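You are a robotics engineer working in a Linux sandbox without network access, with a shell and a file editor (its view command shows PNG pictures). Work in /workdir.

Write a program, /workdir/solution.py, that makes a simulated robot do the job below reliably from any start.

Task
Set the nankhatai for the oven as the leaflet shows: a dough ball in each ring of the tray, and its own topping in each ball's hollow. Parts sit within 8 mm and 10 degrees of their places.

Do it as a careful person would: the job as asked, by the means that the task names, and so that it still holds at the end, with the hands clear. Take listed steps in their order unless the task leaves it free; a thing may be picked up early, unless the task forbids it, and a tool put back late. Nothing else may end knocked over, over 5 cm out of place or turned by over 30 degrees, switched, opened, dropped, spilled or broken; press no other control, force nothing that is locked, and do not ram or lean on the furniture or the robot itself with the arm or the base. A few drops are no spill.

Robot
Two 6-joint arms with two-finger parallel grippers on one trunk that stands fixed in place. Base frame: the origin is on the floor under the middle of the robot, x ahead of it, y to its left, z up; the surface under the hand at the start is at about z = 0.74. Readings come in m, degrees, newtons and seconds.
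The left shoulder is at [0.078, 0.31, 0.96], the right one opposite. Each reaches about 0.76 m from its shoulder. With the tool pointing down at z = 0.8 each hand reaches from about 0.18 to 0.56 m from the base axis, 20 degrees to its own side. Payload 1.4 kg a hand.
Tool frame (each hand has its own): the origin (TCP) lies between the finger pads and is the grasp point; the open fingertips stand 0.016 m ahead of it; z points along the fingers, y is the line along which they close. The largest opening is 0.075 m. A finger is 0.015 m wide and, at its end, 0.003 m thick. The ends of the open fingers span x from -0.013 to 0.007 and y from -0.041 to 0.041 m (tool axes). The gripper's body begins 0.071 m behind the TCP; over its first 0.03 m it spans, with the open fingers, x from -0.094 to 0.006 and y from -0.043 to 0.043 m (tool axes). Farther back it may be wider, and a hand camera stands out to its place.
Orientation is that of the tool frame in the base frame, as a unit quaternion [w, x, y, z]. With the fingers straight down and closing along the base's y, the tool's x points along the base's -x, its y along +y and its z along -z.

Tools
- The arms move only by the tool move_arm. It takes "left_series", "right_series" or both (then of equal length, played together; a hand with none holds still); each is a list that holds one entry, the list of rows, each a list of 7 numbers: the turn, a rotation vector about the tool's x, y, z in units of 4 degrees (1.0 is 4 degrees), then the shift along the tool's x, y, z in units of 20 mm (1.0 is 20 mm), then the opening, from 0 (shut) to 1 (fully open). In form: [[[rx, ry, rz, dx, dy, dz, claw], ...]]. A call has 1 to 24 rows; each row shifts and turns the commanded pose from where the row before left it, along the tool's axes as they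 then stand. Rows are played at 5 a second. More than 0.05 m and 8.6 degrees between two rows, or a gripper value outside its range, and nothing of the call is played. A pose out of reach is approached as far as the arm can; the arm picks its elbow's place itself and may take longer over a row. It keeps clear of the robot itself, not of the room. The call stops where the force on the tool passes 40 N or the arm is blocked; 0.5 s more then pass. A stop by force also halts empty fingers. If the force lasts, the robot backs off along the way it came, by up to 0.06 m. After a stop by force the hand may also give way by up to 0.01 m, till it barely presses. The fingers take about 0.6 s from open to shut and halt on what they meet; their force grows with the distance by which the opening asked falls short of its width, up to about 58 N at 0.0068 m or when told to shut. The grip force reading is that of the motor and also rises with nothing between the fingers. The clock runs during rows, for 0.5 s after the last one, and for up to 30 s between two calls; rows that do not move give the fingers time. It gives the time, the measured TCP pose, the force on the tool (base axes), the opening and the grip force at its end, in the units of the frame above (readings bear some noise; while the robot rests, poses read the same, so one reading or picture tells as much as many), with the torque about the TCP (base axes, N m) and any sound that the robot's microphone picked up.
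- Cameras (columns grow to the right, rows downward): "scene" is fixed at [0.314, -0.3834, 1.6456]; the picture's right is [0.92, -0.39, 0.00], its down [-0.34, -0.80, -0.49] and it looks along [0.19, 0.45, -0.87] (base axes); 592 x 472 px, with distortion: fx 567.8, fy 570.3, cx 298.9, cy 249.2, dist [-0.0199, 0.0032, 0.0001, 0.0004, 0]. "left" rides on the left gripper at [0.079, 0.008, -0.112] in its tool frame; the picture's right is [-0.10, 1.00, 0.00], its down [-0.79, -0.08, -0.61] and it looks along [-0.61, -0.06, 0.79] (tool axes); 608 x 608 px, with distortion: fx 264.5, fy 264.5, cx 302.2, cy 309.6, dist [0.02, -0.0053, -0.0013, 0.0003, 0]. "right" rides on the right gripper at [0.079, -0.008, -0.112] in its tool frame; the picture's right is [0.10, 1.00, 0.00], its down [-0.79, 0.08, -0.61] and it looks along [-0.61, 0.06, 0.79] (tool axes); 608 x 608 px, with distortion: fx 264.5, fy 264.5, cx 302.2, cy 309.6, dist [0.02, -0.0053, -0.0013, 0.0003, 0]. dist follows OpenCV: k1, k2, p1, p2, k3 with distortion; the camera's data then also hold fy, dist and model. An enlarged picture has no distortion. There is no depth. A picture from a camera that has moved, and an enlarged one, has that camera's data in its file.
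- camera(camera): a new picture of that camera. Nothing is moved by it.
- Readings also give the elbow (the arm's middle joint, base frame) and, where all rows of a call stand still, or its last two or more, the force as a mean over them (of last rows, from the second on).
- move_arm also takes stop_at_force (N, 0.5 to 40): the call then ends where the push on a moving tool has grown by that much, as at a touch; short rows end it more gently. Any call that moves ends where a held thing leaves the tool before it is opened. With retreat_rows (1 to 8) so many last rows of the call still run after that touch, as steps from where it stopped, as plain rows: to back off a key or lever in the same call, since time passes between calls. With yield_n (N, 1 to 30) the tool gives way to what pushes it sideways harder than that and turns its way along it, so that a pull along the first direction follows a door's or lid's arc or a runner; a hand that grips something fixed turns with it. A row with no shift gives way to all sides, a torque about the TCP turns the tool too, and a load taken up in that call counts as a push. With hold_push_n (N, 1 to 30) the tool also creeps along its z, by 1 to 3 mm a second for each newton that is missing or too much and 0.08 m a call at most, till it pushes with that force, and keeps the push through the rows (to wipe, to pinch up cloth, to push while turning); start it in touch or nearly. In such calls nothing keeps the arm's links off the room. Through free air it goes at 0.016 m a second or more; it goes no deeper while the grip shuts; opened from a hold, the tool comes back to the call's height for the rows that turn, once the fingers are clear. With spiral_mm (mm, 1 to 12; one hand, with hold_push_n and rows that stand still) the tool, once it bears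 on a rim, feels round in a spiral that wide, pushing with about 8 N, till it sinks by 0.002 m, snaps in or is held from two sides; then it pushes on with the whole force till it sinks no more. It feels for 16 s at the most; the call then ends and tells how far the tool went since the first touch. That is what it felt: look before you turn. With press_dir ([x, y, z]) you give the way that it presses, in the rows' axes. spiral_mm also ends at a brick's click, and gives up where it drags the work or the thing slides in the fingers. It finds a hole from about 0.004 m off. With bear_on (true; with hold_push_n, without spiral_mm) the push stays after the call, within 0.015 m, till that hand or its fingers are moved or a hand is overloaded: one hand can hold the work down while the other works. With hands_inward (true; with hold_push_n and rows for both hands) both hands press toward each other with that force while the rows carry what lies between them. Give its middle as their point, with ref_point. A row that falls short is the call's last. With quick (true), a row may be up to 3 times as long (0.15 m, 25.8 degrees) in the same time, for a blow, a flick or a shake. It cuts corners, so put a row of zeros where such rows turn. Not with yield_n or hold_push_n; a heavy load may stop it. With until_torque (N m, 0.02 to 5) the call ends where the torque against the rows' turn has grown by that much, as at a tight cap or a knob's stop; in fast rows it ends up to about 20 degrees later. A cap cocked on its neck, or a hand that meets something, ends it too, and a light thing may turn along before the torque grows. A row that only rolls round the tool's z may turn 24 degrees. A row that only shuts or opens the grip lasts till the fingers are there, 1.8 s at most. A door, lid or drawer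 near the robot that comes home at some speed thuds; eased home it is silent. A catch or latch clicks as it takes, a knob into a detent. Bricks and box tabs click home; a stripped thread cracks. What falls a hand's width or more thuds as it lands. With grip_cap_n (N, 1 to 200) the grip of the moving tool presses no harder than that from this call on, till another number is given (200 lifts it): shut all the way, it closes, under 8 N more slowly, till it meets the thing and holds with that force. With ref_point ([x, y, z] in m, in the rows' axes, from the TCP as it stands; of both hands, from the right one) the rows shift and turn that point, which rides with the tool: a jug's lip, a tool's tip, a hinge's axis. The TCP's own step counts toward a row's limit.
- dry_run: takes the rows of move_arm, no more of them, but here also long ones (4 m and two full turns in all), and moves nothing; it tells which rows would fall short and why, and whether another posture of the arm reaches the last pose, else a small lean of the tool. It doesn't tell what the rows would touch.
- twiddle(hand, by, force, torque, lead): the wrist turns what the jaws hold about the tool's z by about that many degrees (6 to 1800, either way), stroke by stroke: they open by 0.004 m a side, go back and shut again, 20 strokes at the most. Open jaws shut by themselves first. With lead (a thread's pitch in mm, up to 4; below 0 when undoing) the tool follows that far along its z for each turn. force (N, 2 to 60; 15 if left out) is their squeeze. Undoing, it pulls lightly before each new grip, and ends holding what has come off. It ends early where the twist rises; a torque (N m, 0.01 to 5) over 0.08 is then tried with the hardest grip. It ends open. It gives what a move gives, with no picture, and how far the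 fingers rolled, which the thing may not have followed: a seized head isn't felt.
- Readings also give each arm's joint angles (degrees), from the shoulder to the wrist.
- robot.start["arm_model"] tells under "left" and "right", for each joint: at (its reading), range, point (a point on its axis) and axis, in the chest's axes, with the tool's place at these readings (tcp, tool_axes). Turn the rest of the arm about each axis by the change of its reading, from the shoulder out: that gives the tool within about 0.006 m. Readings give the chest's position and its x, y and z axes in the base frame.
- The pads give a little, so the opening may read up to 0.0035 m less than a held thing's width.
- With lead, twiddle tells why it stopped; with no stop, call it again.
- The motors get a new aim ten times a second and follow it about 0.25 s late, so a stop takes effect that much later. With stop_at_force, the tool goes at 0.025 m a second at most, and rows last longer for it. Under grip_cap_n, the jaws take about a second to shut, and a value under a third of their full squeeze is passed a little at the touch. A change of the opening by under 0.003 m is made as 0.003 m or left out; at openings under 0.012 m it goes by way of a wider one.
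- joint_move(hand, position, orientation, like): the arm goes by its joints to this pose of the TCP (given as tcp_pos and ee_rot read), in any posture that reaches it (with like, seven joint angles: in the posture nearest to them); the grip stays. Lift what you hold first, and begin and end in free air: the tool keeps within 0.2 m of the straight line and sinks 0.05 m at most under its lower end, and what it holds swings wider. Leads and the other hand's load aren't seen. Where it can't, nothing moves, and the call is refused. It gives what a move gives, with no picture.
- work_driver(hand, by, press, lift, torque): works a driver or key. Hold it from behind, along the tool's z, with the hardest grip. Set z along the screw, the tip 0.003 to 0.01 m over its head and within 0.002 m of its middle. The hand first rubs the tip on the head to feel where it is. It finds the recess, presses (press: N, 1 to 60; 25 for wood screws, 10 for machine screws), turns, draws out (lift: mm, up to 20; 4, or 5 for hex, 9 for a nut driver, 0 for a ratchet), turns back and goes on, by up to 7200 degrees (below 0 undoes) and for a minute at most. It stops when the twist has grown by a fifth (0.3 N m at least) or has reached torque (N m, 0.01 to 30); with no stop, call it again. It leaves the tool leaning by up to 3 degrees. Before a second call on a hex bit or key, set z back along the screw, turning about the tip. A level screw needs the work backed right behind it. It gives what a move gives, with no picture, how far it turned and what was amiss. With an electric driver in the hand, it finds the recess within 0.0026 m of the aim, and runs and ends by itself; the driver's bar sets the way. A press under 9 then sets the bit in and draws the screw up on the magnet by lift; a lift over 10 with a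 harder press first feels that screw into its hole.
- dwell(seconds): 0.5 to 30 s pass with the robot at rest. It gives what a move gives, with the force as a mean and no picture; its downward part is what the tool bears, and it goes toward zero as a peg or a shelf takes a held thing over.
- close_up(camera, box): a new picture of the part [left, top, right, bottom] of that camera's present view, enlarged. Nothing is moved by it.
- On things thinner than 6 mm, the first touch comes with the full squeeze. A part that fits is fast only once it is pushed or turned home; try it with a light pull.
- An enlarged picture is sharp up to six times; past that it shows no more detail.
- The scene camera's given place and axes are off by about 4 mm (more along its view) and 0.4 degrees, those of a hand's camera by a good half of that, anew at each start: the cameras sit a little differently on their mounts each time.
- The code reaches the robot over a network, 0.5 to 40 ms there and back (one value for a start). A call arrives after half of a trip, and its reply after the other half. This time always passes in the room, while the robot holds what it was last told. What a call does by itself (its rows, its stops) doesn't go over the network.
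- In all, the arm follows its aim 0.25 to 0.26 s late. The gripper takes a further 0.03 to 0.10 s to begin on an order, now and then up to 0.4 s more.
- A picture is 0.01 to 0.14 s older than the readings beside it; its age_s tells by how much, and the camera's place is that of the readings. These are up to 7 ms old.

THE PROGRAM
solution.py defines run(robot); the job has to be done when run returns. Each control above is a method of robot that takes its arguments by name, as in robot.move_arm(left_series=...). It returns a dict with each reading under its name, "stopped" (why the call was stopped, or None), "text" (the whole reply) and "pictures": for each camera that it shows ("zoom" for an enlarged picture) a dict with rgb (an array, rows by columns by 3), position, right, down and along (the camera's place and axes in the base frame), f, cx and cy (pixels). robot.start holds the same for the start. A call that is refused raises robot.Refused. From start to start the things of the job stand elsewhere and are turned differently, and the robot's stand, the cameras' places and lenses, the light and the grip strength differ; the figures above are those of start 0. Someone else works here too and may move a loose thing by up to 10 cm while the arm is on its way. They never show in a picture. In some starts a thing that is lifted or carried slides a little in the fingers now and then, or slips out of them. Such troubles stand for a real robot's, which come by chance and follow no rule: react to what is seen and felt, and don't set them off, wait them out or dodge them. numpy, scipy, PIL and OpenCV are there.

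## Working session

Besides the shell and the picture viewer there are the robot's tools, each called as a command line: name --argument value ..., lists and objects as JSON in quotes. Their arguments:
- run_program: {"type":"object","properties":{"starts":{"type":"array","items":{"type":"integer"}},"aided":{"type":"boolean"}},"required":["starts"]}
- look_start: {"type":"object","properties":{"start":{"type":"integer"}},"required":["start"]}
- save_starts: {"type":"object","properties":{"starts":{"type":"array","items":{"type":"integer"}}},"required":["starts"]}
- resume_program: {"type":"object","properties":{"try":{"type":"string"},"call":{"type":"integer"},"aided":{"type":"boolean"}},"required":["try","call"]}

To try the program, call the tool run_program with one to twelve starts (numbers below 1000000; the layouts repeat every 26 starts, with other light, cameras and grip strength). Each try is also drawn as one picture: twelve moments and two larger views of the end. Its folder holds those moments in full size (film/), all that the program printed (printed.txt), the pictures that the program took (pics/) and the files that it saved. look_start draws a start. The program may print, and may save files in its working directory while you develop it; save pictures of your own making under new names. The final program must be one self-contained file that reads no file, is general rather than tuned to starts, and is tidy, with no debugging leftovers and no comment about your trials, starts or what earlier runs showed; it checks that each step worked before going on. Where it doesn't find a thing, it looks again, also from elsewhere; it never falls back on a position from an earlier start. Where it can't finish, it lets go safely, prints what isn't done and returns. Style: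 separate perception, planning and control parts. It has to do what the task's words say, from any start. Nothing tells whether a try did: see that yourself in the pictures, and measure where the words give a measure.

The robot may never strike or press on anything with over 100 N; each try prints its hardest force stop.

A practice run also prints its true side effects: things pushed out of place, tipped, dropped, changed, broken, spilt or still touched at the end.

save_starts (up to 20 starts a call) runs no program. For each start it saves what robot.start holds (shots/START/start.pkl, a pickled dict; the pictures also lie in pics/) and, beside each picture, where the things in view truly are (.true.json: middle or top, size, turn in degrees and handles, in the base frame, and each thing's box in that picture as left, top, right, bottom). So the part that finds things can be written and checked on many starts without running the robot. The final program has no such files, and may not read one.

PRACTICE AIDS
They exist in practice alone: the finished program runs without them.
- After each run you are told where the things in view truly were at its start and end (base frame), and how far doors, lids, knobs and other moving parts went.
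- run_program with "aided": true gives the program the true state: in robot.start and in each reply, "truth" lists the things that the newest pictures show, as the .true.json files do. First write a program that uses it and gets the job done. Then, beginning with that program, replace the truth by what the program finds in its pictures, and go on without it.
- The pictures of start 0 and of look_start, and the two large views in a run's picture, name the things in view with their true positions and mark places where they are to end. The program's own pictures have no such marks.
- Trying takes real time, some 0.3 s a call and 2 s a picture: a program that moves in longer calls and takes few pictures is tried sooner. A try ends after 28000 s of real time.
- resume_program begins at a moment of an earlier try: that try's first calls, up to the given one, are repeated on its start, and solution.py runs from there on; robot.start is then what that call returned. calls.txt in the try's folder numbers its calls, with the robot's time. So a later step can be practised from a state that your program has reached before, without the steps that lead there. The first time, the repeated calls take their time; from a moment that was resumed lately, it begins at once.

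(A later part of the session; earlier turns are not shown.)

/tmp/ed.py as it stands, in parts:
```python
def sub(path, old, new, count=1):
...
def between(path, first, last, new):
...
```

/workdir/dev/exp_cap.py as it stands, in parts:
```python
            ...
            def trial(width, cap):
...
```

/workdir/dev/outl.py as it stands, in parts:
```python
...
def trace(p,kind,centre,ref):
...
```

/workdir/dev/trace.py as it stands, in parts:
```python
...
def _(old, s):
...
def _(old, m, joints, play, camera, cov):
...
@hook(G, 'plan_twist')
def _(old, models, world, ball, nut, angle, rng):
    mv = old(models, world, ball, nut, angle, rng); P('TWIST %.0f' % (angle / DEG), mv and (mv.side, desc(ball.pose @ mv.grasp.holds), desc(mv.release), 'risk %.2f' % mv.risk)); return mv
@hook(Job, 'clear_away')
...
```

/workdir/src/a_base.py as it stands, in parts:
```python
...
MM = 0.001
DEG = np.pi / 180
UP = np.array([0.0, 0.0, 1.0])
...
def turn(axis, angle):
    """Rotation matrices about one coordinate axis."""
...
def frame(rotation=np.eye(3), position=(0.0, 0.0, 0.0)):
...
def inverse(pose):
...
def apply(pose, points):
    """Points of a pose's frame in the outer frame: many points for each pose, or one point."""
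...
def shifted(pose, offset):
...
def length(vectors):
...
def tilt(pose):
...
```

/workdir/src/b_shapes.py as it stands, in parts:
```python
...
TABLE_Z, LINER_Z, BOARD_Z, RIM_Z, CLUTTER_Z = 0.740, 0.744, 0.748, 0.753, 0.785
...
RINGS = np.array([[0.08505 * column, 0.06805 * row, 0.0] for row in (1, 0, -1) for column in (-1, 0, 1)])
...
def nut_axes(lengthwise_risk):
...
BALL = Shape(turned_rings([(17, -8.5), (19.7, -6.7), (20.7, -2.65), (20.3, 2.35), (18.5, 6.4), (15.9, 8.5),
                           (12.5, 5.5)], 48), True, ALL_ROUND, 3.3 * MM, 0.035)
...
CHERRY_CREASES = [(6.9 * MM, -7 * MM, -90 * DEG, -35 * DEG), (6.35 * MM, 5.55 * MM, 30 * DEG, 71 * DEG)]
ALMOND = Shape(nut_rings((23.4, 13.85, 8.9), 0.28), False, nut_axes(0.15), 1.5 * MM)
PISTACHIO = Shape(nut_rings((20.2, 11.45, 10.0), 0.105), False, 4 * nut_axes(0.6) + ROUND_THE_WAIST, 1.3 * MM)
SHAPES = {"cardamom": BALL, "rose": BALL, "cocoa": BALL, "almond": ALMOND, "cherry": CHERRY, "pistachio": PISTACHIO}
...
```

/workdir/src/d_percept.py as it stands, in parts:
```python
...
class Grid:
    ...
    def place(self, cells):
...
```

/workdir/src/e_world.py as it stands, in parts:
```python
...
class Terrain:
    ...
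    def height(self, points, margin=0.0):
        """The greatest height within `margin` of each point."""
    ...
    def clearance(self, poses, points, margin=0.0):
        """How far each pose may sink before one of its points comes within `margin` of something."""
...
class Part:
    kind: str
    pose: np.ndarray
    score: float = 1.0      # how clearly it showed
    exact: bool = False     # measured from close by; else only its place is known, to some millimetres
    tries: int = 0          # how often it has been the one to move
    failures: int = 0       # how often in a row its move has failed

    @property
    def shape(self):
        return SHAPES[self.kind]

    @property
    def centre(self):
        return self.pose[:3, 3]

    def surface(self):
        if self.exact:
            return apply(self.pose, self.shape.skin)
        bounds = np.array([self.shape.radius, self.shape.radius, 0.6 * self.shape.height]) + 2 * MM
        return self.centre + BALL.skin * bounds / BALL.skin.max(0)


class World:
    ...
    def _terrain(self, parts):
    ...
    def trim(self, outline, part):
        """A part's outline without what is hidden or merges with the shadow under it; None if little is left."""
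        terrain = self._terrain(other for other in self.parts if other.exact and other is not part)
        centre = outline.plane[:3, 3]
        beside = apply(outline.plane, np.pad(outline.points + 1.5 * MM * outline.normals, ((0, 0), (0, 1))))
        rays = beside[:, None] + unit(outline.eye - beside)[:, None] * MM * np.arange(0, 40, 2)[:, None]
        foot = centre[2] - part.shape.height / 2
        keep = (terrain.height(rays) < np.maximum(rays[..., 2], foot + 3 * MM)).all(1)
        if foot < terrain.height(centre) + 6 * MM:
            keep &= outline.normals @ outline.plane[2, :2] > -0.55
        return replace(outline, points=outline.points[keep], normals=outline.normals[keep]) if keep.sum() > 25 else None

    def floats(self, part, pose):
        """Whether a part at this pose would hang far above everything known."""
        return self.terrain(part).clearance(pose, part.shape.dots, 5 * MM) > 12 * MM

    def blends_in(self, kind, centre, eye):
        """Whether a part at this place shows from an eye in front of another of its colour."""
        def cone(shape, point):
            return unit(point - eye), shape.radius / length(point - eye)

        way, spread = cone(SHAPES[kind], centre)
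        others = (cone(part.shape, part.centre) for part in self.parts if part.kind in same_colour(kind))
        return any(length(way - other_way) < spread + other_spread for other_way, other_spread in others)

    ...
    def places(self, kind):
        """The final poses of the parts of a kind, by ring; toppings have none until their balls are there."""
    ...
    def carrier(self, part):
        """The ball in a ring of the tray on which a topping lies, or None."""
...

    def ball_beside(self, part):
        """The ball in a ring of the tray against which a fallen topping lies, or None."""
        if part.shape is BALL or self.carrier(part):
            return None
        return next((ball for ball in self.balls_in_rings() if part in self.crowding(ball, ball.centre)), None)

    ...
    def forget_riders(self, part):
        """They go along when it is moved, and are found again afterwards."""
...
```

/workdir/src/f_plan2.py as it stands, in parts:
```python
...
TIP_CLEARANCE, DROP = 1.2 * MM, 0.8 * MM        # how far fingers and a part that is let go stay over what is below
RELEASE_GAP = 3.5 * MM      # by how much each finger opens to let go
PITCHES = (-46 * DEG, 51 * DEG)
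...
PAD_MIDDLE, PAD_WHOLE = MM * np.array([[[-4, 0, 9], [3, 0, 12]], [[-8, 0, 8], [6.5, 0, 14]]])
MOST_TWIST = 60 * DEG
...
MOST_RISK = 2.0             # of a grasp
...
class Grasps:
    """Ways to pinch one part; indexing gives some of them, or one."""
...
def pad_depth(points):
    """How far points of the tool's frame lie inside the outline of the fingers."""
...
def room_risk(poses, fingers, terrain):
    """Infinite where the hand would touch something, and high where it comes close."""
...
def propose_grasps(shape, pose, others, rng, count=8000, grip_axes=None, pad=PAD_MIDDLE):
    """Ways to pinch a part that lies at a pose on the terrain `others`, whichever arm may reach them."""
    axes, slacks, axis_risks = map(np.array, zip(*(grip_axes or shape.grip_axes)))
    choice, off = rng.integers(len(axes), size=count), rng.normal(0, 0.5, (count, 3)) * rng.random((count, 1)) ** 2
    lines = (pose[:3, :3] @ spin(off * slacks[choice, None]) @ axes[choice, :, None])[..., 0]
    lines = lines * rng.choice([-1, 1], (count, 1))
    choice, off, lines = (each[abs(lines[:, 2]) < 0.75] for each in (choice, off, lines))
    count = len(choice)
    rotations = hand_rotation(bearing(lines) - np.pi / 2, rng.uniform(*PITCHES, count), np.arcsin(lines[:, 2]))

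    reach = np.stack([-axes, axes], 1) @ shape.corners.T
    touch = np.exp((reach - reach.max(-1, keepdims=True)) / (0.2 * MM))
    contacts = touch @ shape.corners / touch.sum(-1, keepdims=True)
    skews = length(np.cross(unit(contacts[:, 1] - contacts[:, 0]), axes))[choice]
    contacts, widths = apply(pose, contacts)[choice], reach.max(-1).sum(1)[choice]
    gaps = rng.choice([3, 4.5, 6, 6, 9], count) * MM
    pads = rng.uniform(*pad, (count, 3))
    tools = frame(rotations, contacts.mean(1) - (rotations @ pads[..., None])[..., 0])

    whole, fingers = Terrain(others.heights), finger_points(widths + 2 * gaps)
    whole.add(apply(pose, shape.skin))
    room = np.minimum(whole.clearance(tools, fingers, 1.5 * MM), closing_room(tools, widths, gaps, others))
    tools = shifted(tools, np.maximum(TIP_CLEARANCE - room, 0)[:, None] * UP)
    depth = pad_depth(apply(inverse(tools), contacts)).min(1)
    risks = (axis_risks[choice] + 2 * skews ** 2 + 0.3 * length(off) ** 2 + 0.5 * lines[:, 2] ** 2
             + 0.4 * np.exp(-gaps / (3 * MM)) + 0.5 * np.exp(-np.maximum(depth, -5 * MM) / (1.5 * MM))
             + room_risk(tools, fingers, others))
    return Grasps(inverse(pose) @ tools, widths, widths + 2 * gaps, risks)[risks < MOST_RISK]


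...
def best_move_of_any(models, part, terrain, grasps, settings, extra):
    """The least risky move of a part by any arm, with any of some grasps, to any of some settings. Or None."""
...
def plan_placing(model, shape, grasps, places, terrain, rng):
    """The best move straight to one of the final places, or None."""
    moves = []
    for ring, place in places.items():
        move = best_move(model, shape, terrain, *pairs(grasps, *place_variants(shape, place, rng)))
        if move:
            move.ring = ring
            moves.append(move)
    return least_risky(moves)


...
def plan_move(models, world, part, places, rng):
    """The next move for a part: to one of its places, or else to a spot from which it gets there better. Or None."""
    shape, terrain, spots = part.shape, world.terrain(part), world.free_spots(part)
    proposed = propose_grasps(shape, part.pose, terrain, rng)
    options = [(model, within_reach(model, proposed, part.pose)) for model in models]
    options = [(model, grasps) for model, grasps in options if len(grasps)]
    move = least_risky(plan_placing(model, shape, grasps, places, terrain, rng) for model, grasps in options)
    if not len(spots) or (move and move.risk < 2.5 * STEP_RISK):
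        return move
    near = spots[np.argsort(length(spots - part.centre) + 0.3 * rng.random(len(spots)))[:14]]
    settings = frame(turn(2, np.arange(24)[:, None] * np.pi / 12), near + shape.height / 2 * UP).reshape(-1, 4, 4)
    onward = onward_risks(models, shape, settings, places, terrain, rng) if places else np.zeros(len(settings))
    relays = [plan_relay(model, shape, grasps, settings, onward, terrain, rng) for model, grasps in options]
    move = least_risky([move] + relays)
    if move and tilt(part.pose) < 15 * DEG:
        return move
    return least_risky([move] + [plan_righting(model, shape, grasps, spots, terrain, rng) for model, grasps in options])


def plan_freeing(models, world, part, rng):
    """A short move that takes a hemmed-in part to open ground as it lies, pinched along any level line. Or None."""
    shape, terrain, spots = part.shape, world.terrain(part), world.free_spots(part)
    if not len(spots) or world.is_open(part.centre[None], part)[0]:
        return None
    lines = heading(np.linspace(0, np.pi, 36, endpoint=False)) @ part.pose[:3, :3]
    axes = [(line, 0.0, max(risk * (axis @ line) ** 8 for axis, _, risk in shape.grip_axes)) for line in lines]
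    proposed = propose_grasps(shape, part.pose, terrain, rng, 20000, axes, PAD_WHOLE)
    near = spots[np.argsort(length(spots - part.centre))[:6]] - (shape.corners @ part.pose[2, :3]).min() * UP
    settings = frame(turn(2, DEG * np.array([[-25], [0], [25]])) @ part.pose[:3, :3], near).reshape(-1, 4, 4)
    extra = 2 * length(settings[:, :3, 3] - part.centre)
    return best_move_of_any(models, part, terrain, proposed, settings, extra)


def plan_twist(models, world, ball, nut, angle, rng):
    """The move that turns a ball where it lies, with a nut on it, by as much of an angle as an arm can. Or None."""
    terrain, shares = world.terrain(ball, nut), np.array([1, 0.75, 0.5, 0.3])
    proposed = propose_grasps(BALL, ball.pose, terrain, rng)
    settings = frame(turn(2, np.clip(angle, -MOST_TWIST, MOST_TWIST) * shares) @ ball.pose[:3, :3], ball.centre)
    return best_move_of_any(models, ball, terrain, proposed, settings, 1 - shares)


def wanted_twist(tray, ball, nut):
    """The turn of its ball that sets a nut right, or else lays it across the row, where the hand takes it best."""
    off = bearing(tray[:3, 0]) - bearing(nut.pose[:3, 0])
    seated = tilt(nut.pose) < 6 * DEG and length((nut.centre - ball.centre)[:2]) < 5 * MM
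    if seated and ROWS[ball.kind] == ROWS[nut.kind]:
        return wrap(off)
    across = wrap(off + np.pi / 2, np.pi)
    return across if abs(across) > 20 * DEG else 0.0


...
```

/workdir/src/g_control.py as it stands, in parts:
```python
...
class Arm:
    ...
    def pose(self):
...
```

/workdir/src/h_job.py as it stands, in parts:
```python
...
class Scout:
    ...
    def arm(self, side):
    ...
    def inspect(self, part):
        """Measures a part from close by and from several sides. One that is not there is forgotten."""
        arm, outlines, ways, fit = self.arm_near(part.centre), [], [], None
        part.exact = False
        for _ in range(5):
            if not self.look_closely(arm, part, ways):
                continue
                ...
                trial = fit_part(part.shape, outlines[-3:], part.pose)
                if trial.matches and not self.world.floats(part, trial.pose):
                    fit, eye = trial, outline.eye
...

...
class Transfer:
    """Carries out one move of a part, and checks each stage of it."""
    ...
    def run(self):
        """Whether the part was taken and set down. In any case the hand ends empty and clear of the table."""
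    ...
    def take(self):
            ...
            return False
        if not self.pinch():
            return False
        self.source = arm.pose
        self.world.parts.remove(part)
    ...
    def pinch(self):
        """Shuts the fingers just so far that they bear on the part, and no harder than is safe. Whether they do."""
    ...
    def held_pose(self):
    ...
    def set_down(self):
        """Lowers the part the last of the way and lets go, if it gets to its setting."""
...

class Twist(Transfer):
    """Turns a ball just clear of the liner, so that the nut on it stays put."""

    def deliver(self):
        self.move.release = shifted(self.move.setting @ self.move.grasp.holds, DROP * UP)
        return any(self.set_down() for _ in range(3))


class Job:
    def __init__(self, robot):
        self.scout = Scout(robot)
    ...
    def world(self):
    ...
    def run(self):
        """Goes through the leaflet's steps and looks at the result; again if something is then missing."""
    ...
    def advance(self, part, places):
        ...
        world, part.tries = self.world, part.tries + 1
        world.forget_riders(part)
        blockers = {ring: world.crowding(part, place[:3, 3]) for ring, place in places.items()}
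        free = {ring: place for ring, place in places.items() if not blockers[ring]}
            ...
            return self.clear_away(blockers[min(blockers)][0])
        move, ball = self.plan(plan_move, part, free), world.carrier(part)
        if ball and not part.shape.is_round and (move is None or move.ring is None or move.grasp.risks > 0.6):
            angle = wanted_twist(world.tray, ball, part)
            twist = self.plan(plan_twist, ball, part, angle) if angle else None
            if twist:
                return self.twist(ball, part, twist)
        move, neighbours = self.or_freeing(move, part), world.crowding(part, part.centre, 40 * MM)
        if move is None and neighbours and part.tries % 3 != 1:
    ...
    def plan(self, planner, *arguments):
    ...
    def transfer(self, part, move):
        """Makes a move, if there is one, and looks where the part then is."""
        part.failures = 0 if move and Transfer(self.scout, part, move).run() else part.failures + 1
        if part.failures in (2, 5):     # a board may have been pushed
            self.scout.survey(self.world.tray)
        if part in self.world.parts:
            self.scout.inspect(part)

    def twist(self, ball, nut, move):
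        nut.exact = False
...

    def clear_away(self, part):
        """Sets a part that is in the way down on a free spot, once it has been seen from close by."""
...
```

```bash
cd /workdir; cp -r src src_bak_036; python - <<'E'
exec(open('/tmp/ed.py').read())
W,P,J,S='src/e_world.py','src/f_plan2.py','src/h_job.py','src/b_shapes.py'
# world
sub(W,"        terrain = self._terrain(other for other in self.parts if other.exact and other is not part)\n",
"        measured = [other for other in self.parts if other.exact and other is not part]\n        terrain = self._terrain(measured + self.riders(part))\n")
between(W,"    def floats(self, part, pose):","    def blends_in(",'''    def is_possible(self, part, pose):
        """Whether a part at this pose would neither be sunk in the ground nor hang far above everything known."""
        dots = apply(pose, part.shape.dots)
        sunk = min(self.ground.height(dots).min(), LINER_Z) - dots[:, 2].min()
        return sunk < 5 * MM and self.terrain(part).clearance(pose, part.shape.dots, 5 * MM) < 12 * MM

''')
sub(W,"    failures: int = 0       # how often in a row its move has failed\n",
"    failures: int = 0       # how often in a row its move has failed\n    pinches: tuple = ()     # width and lean of the fingers in the latest of those moves\n")
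sub(W,"    def ball_beside(self, part):",'''    def is_off_centre(self, ball):
        """Whether a ball with a topping on it lies level in a ring of its row, but not in the middle."""
        offs = [length(ball.centre - place[:3, 3]) for place in self.places(ball.kind).values()]
        return bool(self.riders(ball)) and tilt(ball.pose) < 3 * DEG and 3.5 * MM < min(offs) < 12 * MM

    def ball_beside(self, part):''')
sub(J,"if trial.matches and not self.world.floats(part, trial.pose):","if trial.matches and self.world.is_possible(part, trial.pose):")
# grasps
sub(P,"RELEASE_GAP = ","GRAZE = 0.7 * MM            # the fingers' clearance when they take a nut, which is low, off hard ground\nRELEASE_GAP = ")
sub(P,"""    tools = shifted(tools, np.maximum(TIP_CLEARANCE - room, 0)[:, None] * UP)
    depth = pad_depth(apply(inverse(tools), contacts)).min(1)
    risks = (axis_risks[choice] + 2 * skews ** 2 + 0.3 * length(off) ** 2 + 0.5 * lines[:, 2] ** 2
             + 0.4 * np.exp(-gaps / (3 * MM)) + 0.5 * np.exp(-np.maximum(depth, -5 * MM) / (1.5 * MM))
             + room_risk(tools, fingers, others))
    return Grasps(inverse(pose) @ tools, widths, widths + 2 * gaps, risks)[risks < MOST_RISK]
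""","""    clearance = TIP_CLEARANCE if shape.is_round or pose[2, 3] > LINER_Z + 0.8 * BALL.height else GRAZE
    tools = shifted(tools, np.maximum(clearance - room, 0)[:, None] * UP)
    shallow = np.exp(-np.maximum(pad_depth(apply(inverse(tools), contacts)).min(1), -5 * MM) / (1.5 * MM))
    pointed = 0 if shape.is_round else axes[choice, 0] ** 2     # a nut's ends slip off the pads' edges most easily
    risks = (axis_risks[choice] + 2 * skews ** 2 + 0.3 * length(off) ** 2 + 0.5 * lines[:, 2] ** 2
             + 0.4 * np.exp(-gaps / (3 * MM)) + (0.5 + pointed) * shallow + room_risk(tools, fingers, others))
    return Grasps(inverse(pose) @ tools, widths, widths + 2 * gaps, risks)[risks < MOST_RISK]


def fresh_grasps(part, terrain, rng, *options):
    \"\"\"Ways to pinch a part; those like one that has lately failed on it count as riskier.\"\"\"
    grasps = propose_grasps(part.shape, part.pose, terrain, rng, *options)
    leans = (part.pose @ grasps.holds)[:, 2, 0]
    for width, lean in part.pinches:
        grasps.risks += 0.3 * np.exp(-((grasps.widths - width) / (2 * MM)) ** 2 - ((leans - lean) / 0.4) ** 2)
    return grasps
""")
sub(P,"    proposed = propose_grasps(shape, part.pose, terrain, rng)\n","    proposed = fresh_grasps(part, terrain, rng)\n")
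sub(P,"proposed = propose_grasps(shape, part.pose, terrain, rng, 20000, axes, PAD_WHOLE)","proposed = fresh_grasps(part, terrain, rng, 20000, axes, PAD_WHOLE)")
sub(P,'''    """The best move straight to one of the final places, or None."""
    moves = []
''','''    """The best move straight to one of the final places, or None."""
    if shape is PISTACHIO:      # let go from between its ends, it falls far enough to roll over in the hollow
        grasps = replace(grasps, risks=grasps.risks + 1.5 * grasps.holds[:, 0, 1] ** 2)
    moves = []
''')
between(P,"def plan_twist(","def wanted_twist(",'''def plan_twist(models, world, ball, angle, rng):
    """The move that centres a ball in its ring and turns it by as much of an angle as an arm can. Or None."""
    terrain, shares = world.terrain(ball, *world.riders(ball)), np.array([1, 0.75, 0.5, 0.3])
    proposed = propose_grasps(BALL, ball.pose, terrain, rng)
    middle = min(apply(world.tray, RINGS + BALL.height / 2 * UP), key=lambda point: length(point - ball.centre))
    settings = frame(turn(2, np.clip(angle, -MOST_TWIST, MOST_TWIST) * shares) @ ball.pose[:3, :3], middle)
    return best_move_of_any(models, ball, terrain, proposed, settings, 1 - shares)


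''')
sub(S,"False, nut_axes(0.15), 1.5 * MM)","False, nut_axes(0.1), 1.5 * MM)")
sub(S,"4 * nut_axes(0.6) +","4 * nut_axes(0.55) +")
# job
sub(J,"""        if not self.pinch():
            return False
""","""        part.pinches = (*part.pinches[-2:], (grasp.widths, arm.pose[2, 0]))
        if not self.pinch():
            return False
""")
between(J,'class Twist(Transfer):','class Job:','''class Twist(Transfer):
    """Turns and shifts a ball just clear of the liner, so that the topping on it stays put."""

    def deliver(self):
        arm_error = self.held_pose()[:3, 3] - self.part.centre      # much the same at both ends of so short a move
        self.move.release = shifted(self.move.setting @ self.move.grasp.holds, arm_error + DROP * UP)
        return any(self.set_down() for _ in range(3))


''')
sub(J,"""        world.forget_riders(part)
        blockers =""","""        ball = world.carrier(part)
        if part.tries % 2 and world.is_off_centre(ball or part) and self.twist(ball or part, 0.0):
            return None
        world.forget_riders(part)
        blockers =""")
sub(J,"""        move, ball = self.plan(plan_move, part, free), world.carrier(part)
""","""        move = self.plan(plan_move, part, free)
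""")
sub(J,"""            twist = self.plan(plan_twist, ball, part, angle) if angle else None
            if twist:
                return self.twist(ball, part, twist)
""","""            if angle and self.twist(ball, angle):
                return None
""")
sub(J,"""        part.failures = 0 if move and Transfer(self.scout, part, move).run() else part.failures + 1
""","""        part.failures = 0 if move and Transfer(self.scout, part, move).run() else part.failures + 1
        if not (move and part.failures):
            part.pinches = ()
""")
between(J,"    def twist(self, ball, nut, move):","    def clear_away(",'''    def twist(self, ball, angle):
        """Centres a ball in its ring and turns it with its topping, if an arm can. Whether that was tried."""
        move, riders = self.plan(plan_twist, ball, angle), self.world.riders(ball)
        if move is None:
            return False
        for rider in riders:
            rider.exact = False
        Twist(self.scout, ball, move).run()
        for part in (ball, *riders):
            if part in self.world.parts:
                self.scout.inspect(part)
        return True

''')
sub('dev/trace.py',"def _(old, models, world, ball, nut, angle, rng):\n    mv = old(models, world, ball, nut, angle, rng)","def _(old, models, world, ball, angle, rng):\n    mv = old(models, world, ball, angle, rng)")
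E
grep -n "def advance" -A32 src/h_job.py; cat dev/common.py dev/runlog.py dev/t_snap.py
```

```text
394:    def advance(self, part, places):
395-        """Takes a part one move nearer to one of these places, or clears the way for that."""
396-        world, part.tries = self.world, part.tries + 1
397-        ball = world.carrier(part)
398-        if part.tries % 2 and world.is_off_centre(ball or part) and self.twist(ball or part, 0.0):
399-            return None
400-        world.forget_riders(part)
401-        blockers = {ring: world.crowding(part, place[:3, 3]) for ring, place in places.items()}
402-        free = {ring: place for ring, place in places.items() if not blockers[ring]}
403-        if not free:
404-            return self.clear_away(blockers[min(blockers)][0])
405-        move = self.plan(plan_move, part, free)
406-        if ball and not part.shape.is_round and (move is None or move.ring is None or move.grasp.risks > 0.6):
407-            angle = wanted_twist(world.tray, ball, part)
408-            if angle and self.twist(ball, angle):
409-                return None
410-        move, neighbours = self.or_freeing(move, part), world.crowding(part, part.centre, 40 * MM)
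411-        if move is None and neighbours and part.tries % 3 != 1:
412-            return self.clear_away(neighbours[part.tries // 3 % len(neighbours)])
413-        self.transfer(part, move)
414-        ball = world.ball_beside(part) if part.failures % 4 == 3 else None
415-        if ball:    # the topping is cleared away before the ball can go back
416-            self.clear_away(ball)
417-            self.fill_row(ball.kind)
418-
419-    def or_freeing(self, move, part):
420-        """A planned move, or one that only frees the part if its grasp is doubtful and that one's is better."""
421-        doubt = move.grasp.risks + 0.3 * part.failures if move else np.inf
422-        freeing = self.plan(plan_freeing, part) if doubt > 0.9 else None
423-        return freeing if freeing and freeing.grasp.risks + STEP_RISK < doubt else move
424-
425-    def plan(self, planner, *arguments):
426-        return planner([arm.model for arm in self.scout.arms.values()], self.world, *arguments, self.scout.rng)
import sys,pickle,json,time,glob
sys.path.insert(0,'/workdir/dev')
exec(''.join(open(f).read() for f in sorted(glob.glob('/workdir/src/*.py'))))
from util import loadpic,save,scat
np.set_printoptions(precision=1,suppress=True,linewidth=220,floatmode='fixed',sign=' ')
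def load_log(run):
    L=pickle.load(open(f'../runs/{run}/log.pkl','rb'));L['run']=run;L['models']={}
    for h,c in L['cal'].items():
        m=ArmModel(h);m._set_errors(c['err']);L['models'][h]=m
    L['files']=sorted([f for f in glob.glob(f'../runs/{run}/pics/*.png') if '/000_' not in f],key=lambda f:int(f.split('/')[-1].split('_')[0]))
    ns=[int(l.split()[0]) for l in open(f'../runs/{run}/calls.txt') if l.split()[-1] in('camera','close_up')];L['k']={n:i for i,n in enumerate(ns)}
    return L
def log_pic(L,e):
    f=L['files'][L['k'][e['n']]];d=dict(e['meta']);d['rgb']=cv2.imread(f)[:,:,::-1].copy()
    return Picture(d,e['pose'],L['cal'][e['side']]['cast'])
def log_view(L,e): return TableView(log_pic(L,e),L['models'][e['side']].mount,e['opening'],e['load'])
def stitched(V,W):
    im=np.zeros(TABLE.shape+(3,),np.float32);w=np.zeros(TABLE.shape)+1e-9
    for v in V:
        P=v.grid.points(BOARD_Z);k=v.shows(P)/length(P-v.eye)**8;im[v.window]+=v.picture.sample(P)*k[...,None];w[v.window]+=k
    im=(im/w[...,None]).astype(np.uint8).copy();P=TABLE.points(TABLE_Z)
    for b in W.boards+[(W.tray,TRAY_SIZE)]: im[abs(inside_plate(*b,P))<0.0006]=(0,255,255)
    im[W.clutter&~morph(W.clutter,'narrow',2*MM)]=(255,0,255)
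    for p in W.parts: c=TABLE.cells(p.centre);cv2.circle(im,(int(c[1]),int(c[0])),24 if p.shape is BALL else 13,(255,255,255),1)
    for v in V: c=TABLE.cells(v.eye);cv2.circle(im,(int(c[1]),int(c[0])),5,(0,255,0),-1)
    return im[::-1,::-1]
exec(open('common.py').read());exec(open('runlog.py').read())
def desc(T): return 'y%.0f p%.0f r%.0f' % (wrap(bearing(T[:3, 1]) - np.pi / 2) / DEG, np.arctan2(-T[2, 0], -T[2, 2]) / DEG, np.arcsin(T[2, 1]) / DEG)
def pdesc(T): return '%s t%.0f yaw%.0f' % (T[:3, 3] * 1000, tilt(T) / DEG, bearing(T[:3, 0]) / DEG)
def show(tag,part,mv,t0):
    print(' ',tag,mv and (mv.side,'w%.1f gap%.1f'%(mv.grasp.widths*1000,(mv.grasp.openings-mv.grasp.widths)*500),desc(part.pose@mv.grasp.holds),'r%.2f'%mv.grasp.risks,mv.ring,pdesc(mv.setting),'risk %.2f'%mv.risk),'%.1fs'%(time.time()-t0))
def world_at(L,s):
    W=World();tray,boards,cl=L['table'];W.arrange(tray,boards,np.unpackbits(cl)[:TABLE.shape[0]*TABLE.shape[1]].reshape(TABLE.shape).astype(bool))
    W.parts=[Part(**p) for p in s['parts']];return W,W.parts[s['part']]
rng=np.random.default_rng(0)
if __name__=='__main__':
  for a in sys.argv[1:]:
    run,r=a.split(':');lo,hi=map(int,r.split('-'));L=load_log(run);models=list(L['models'].values())
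    for s in L['snaps']:
        if lo<=s['n']<=hi:
            W,part=world_at(L,s);print(run,s['n'],part.kind,pdesc(part.pose),'edge %.1f'%(1000*max(inside_plate(*b,part.centre) for b in W.boards)))
            t0=time.time();mv=plan_move(models,W,part,W.open_places(part.kind),rng);show('move',part,mv,t0)
            if mv is None or mv.grasp.risks>0.8: t0=time.time();show('free',part,plan_freeing(models,W,part,rng),t0)
```

```bash
cd /workdir; ls; wc -l src/*.py; diff -r src src_bak_036 | head -400
```

```text
__pycache__
build.sh
dev
mont.py
pics
runs
shots
solution.py
src
src_bak_026
src_bak_029
src_bak_030
src_bak_031
src_bak_032
src_bak_035
src_bak_036
start0
stats.py
viz
   120 src/a_base.py
    79 src/b_shapes.py
   129 src/c_model.py
   208 src/d_percept.py
   269 src/d_percept2.py
   150 src/d_percept3.py
   235 src/e_world.py
   137 src/f_plan.py
   311 src/f_plan2.py
   182 src/g_control.py
   468 src/h_job.py
  2288 total
diff -r src/b_shapes.py src_bak_036/b_shapes.py
65,66c65,66
< ALMOND = Shape(nut_rings((23.4, 13.85, 8.9), 0.28), False, nut_axes(0.1), 1.5 * MM)
< PISTACHIO = Shape(nut_rings((20.2, 11.45, 10.0), 0.105), False, 4 * nut_axes(0.55) + ROUND_THE_WAIST, 1.3 * MM)
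---
> ALMOND = Shape(nut_rings((23.4, 13.85, 8.9), 0.28), False, nut_axes(0.15), 1.5 * MM)
> PISTACHIO = Shape(nut_rings((20.2, 11.45, 10.0), 0.105), False, 4 * nut_axes(0.6) + ROUND_THE_WAIST, 1.3 * MM)
diff -r src/e_world.py src_bak_036/e_world.py
48d47
<     pinches: tuple = ()     # width and lean of the fingers in the latest of those moves
119,120c118
<         measured = [other for other in self.parts if other.exact and other is not part]
<         terrain = self._terrain(measured + self.riders(part))
---
>         terrain = self._terrain(other for other in self.parts if other.exact and other is not part)
130,134c128,130
<     def is_possible(self, part, pose):
<         """Whether a part at this pose would neither be sunk in the ground nor hang far above everything known."""
<         dots = apply(pose, part.shape.dots)
<         sunk = min(self.ground.height(dots).min(), LINER_Z) - dots[:, 2].min()
<         return sunk < 5 * MM and self.terrain(part).clearance(pose, part.shape.dots, 5 * MM) < 12 * MM
---
>     def floats(self, part, pose):
>         """Whether a part at this pose would hang far above everything known."""
>         return self.terrain(part).clearance(pose, part.shape.dots, 5 * MM) > 12 * MM
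194,198d189
< 
<     def is_off_centre(self, ball):
<         """Whether a ball with a topping on it lies level in a ring of its row, but not in the middle."""
<         offs = [length(ball.centre - place[:3, 3]) for place in self.places(ball.kind).values()]
<         return bool(self.riders(ball)) and tilt(ball.pose) < 3 * DEG and 3.5 * MM < min(offs) < 12 * MM
diff -r src/f_plan2.py src_bak_036/f_plan2.py
7d6
< GRAZE = 0.7 * MM            # the fingers' clearance when they take a nut, which is low, off hard ground
97,100c96,97
<     clearance = TIP_CLEARANCE if shape.is_round or pose[2, 3] > LINER_Z + 0.8 * BALL.height else GRAZE
<     tools = shifted(tools, np.maximum(clearance - room, 0)[:, None] * UP)
<     shallow = np.exp(-np.maximum(pad_depth(apply(inverse(tools), contacts)).min(1), -5 * MM) / (1.5 * MM))
<     pointed = 0 if shape.is_round else axes[choice, 0] ** 2     # a nut's ends slip off the pads' edges most easily
---
>     tools = shifted(tools, np.maximum(TIP_CLEARANCE - room, 0)[:, None] * UP)
>     depth = pad_depth(apply(inverse(tools), contacts)).min(1)
102c99,100
<              + 0.4 * np.exp(-gaps / (3 * MM)) + (0.5 + pointed) * shallow + room_risk(tools, fingers, others))
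---
>              + 0.4 * np.exp(-gaps / (3 * MM)) + 0.5 * np.exp(-np.maximum(depth, -5 * MM) / (1.5 * MM))
>              + room_risk(tools, fingers, others))
106,114d103
< def fresh_grasps(part, terrain, rng, *options):
<     """Ways to pinch a part; those like one that has lately failed on it count as riskier."""
<     grasps = propose_grasps(part.shape, part.pose, terrain, rng, *options)
<     leans = (part.pose @ grasps.holds)[:, 2, 0]
<     for width, lean in part.pinches:
<         grasps.risks += 0.3 * np.exp(-((grasps.widths - width) / (2 * MM)) ** 2 - ((leans - lean) / 0.4) ** 2)
<     return grasps
< 
< 
176,177d164
<     if shape is PISTACHIO:      # let go from between its ends, it falls far enough to roll over in the hollow
<         grasps = replace(grasps, risks=grasps.risks + 1.5 * grasps.holds[:, 0, 1] ** 2)
243c230
<     proposed = fresh_grasps(part, terrain, rng)
---
>     proposed = propose_grasps(shape, part.pose, terrain, rng)
266c253
<     proposed = fresh_grasps(part, terrain, rng, 20000, axes, PAD_WHOLE)
---
>     proposed = propose_grasps(shape, part.pose, terrain, rng, 20000, axes, PAD_WHOLE)
273,275c260,262
< def plan_twist(models, world, ball, angle, rng):
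<     """The move that centres a ball in its ring and turns it by as much of an angle as an arm can. Or None."""
<     terrain, shares = world.terrain(ball, *world.riders(ball)), np.array([1, 0.75, 0.5, 0.3])
---
> def plan_twist(models, world, ball, nut, angle, rng):
>     """The move that turns a ball where it lies, with a nut on it, by as much of an angle as an arm can. Or None."""
>     terrain, shares = world.terrain(ball, nut), np.array([1, 0.75, 0.5, 0.3])
277,278c264
<     middle = min(apply(world.tray, RINGS + BALL.height / 2 * UP), key=lambda point: length(point - ball.centre))
<     settings = frame(turn(2, np.clip(angle, -MOST_TWIST, MOST_TWIST) * shares) @ ball.pose[:3, :3], middle)
---
>     settings = frame(turn(2, np.clip(angle, -MOST_TWIST, MOST_TWIST) * shares) @ ball.pose[:3, :3], ball.centre)
diff -r src/h_job.py src_bak_036/h_job.py
176c176
<                 if trial.matches and self.world.is_possible(part, trial.pose):
---
>                 if trial.matches and not self.world.floats(part, trial.pose):
232d231
<         part.pinches = (*part.pinches[-2:], (grasp.widths, arm.pose[2, 0]))
333c332
<     """Turns and shifts a ball just clear of the liner, so that the topping on it stays put."""
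---
>     """Turns a ball just clear of the liner, so that the nut on it stays put."""
336,337c335
<         arm_error = self.held_pose()[:3, 3] - self.part.centre      # much the same at both ends of so short a move
<         self.move.release = shifted(self.move.setting @ self.move.grasp.holds, arm_error + DROP * UP)
---
>         self.move.release = shifted(self.move.setting @ self.move.grasp.holds, DROP * UP)
397,399d394
<         ball = world.carrier(part)
<         if part.tries % 2 and world.is_off_centre(ball or part) and self.twist(ball or part, 0.0):
<             return None
405c400
<         move = self.plan(plan_move, part, free)
---
>         move, ball = self.plan(plan_move, part, free), world.carrier(part)
408,409c403,405
<             if angle and self.twist(ball, angle):
<                 return None
---
>             twist = self.plan(plan_twist, ball, part, angle) if angle else None
>             if twist:
>                 return self.twist(ball, part, twist)
431,432d426
<         if not (move and part.failures):
<             part.pinches = ()
438,444c432,433
<     def twist(self, ball, angle):
<         """Centres a ball in its ring and turns it with its topping, if an arm can. Whether that was tried."""
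<         move, riders = self.plan(plan_twist, ball, angle), self.world.riders(ball)
<         if move is None:
<             return False
<         for rider in riders:
<             rider.exact = False
---
>     def twist(self, ball, nut, move):
>         nut.exact = False
446c435
<         for part in (ball, *riders):
---
>         for part in (ball, nut):
449d437
<         return True
```

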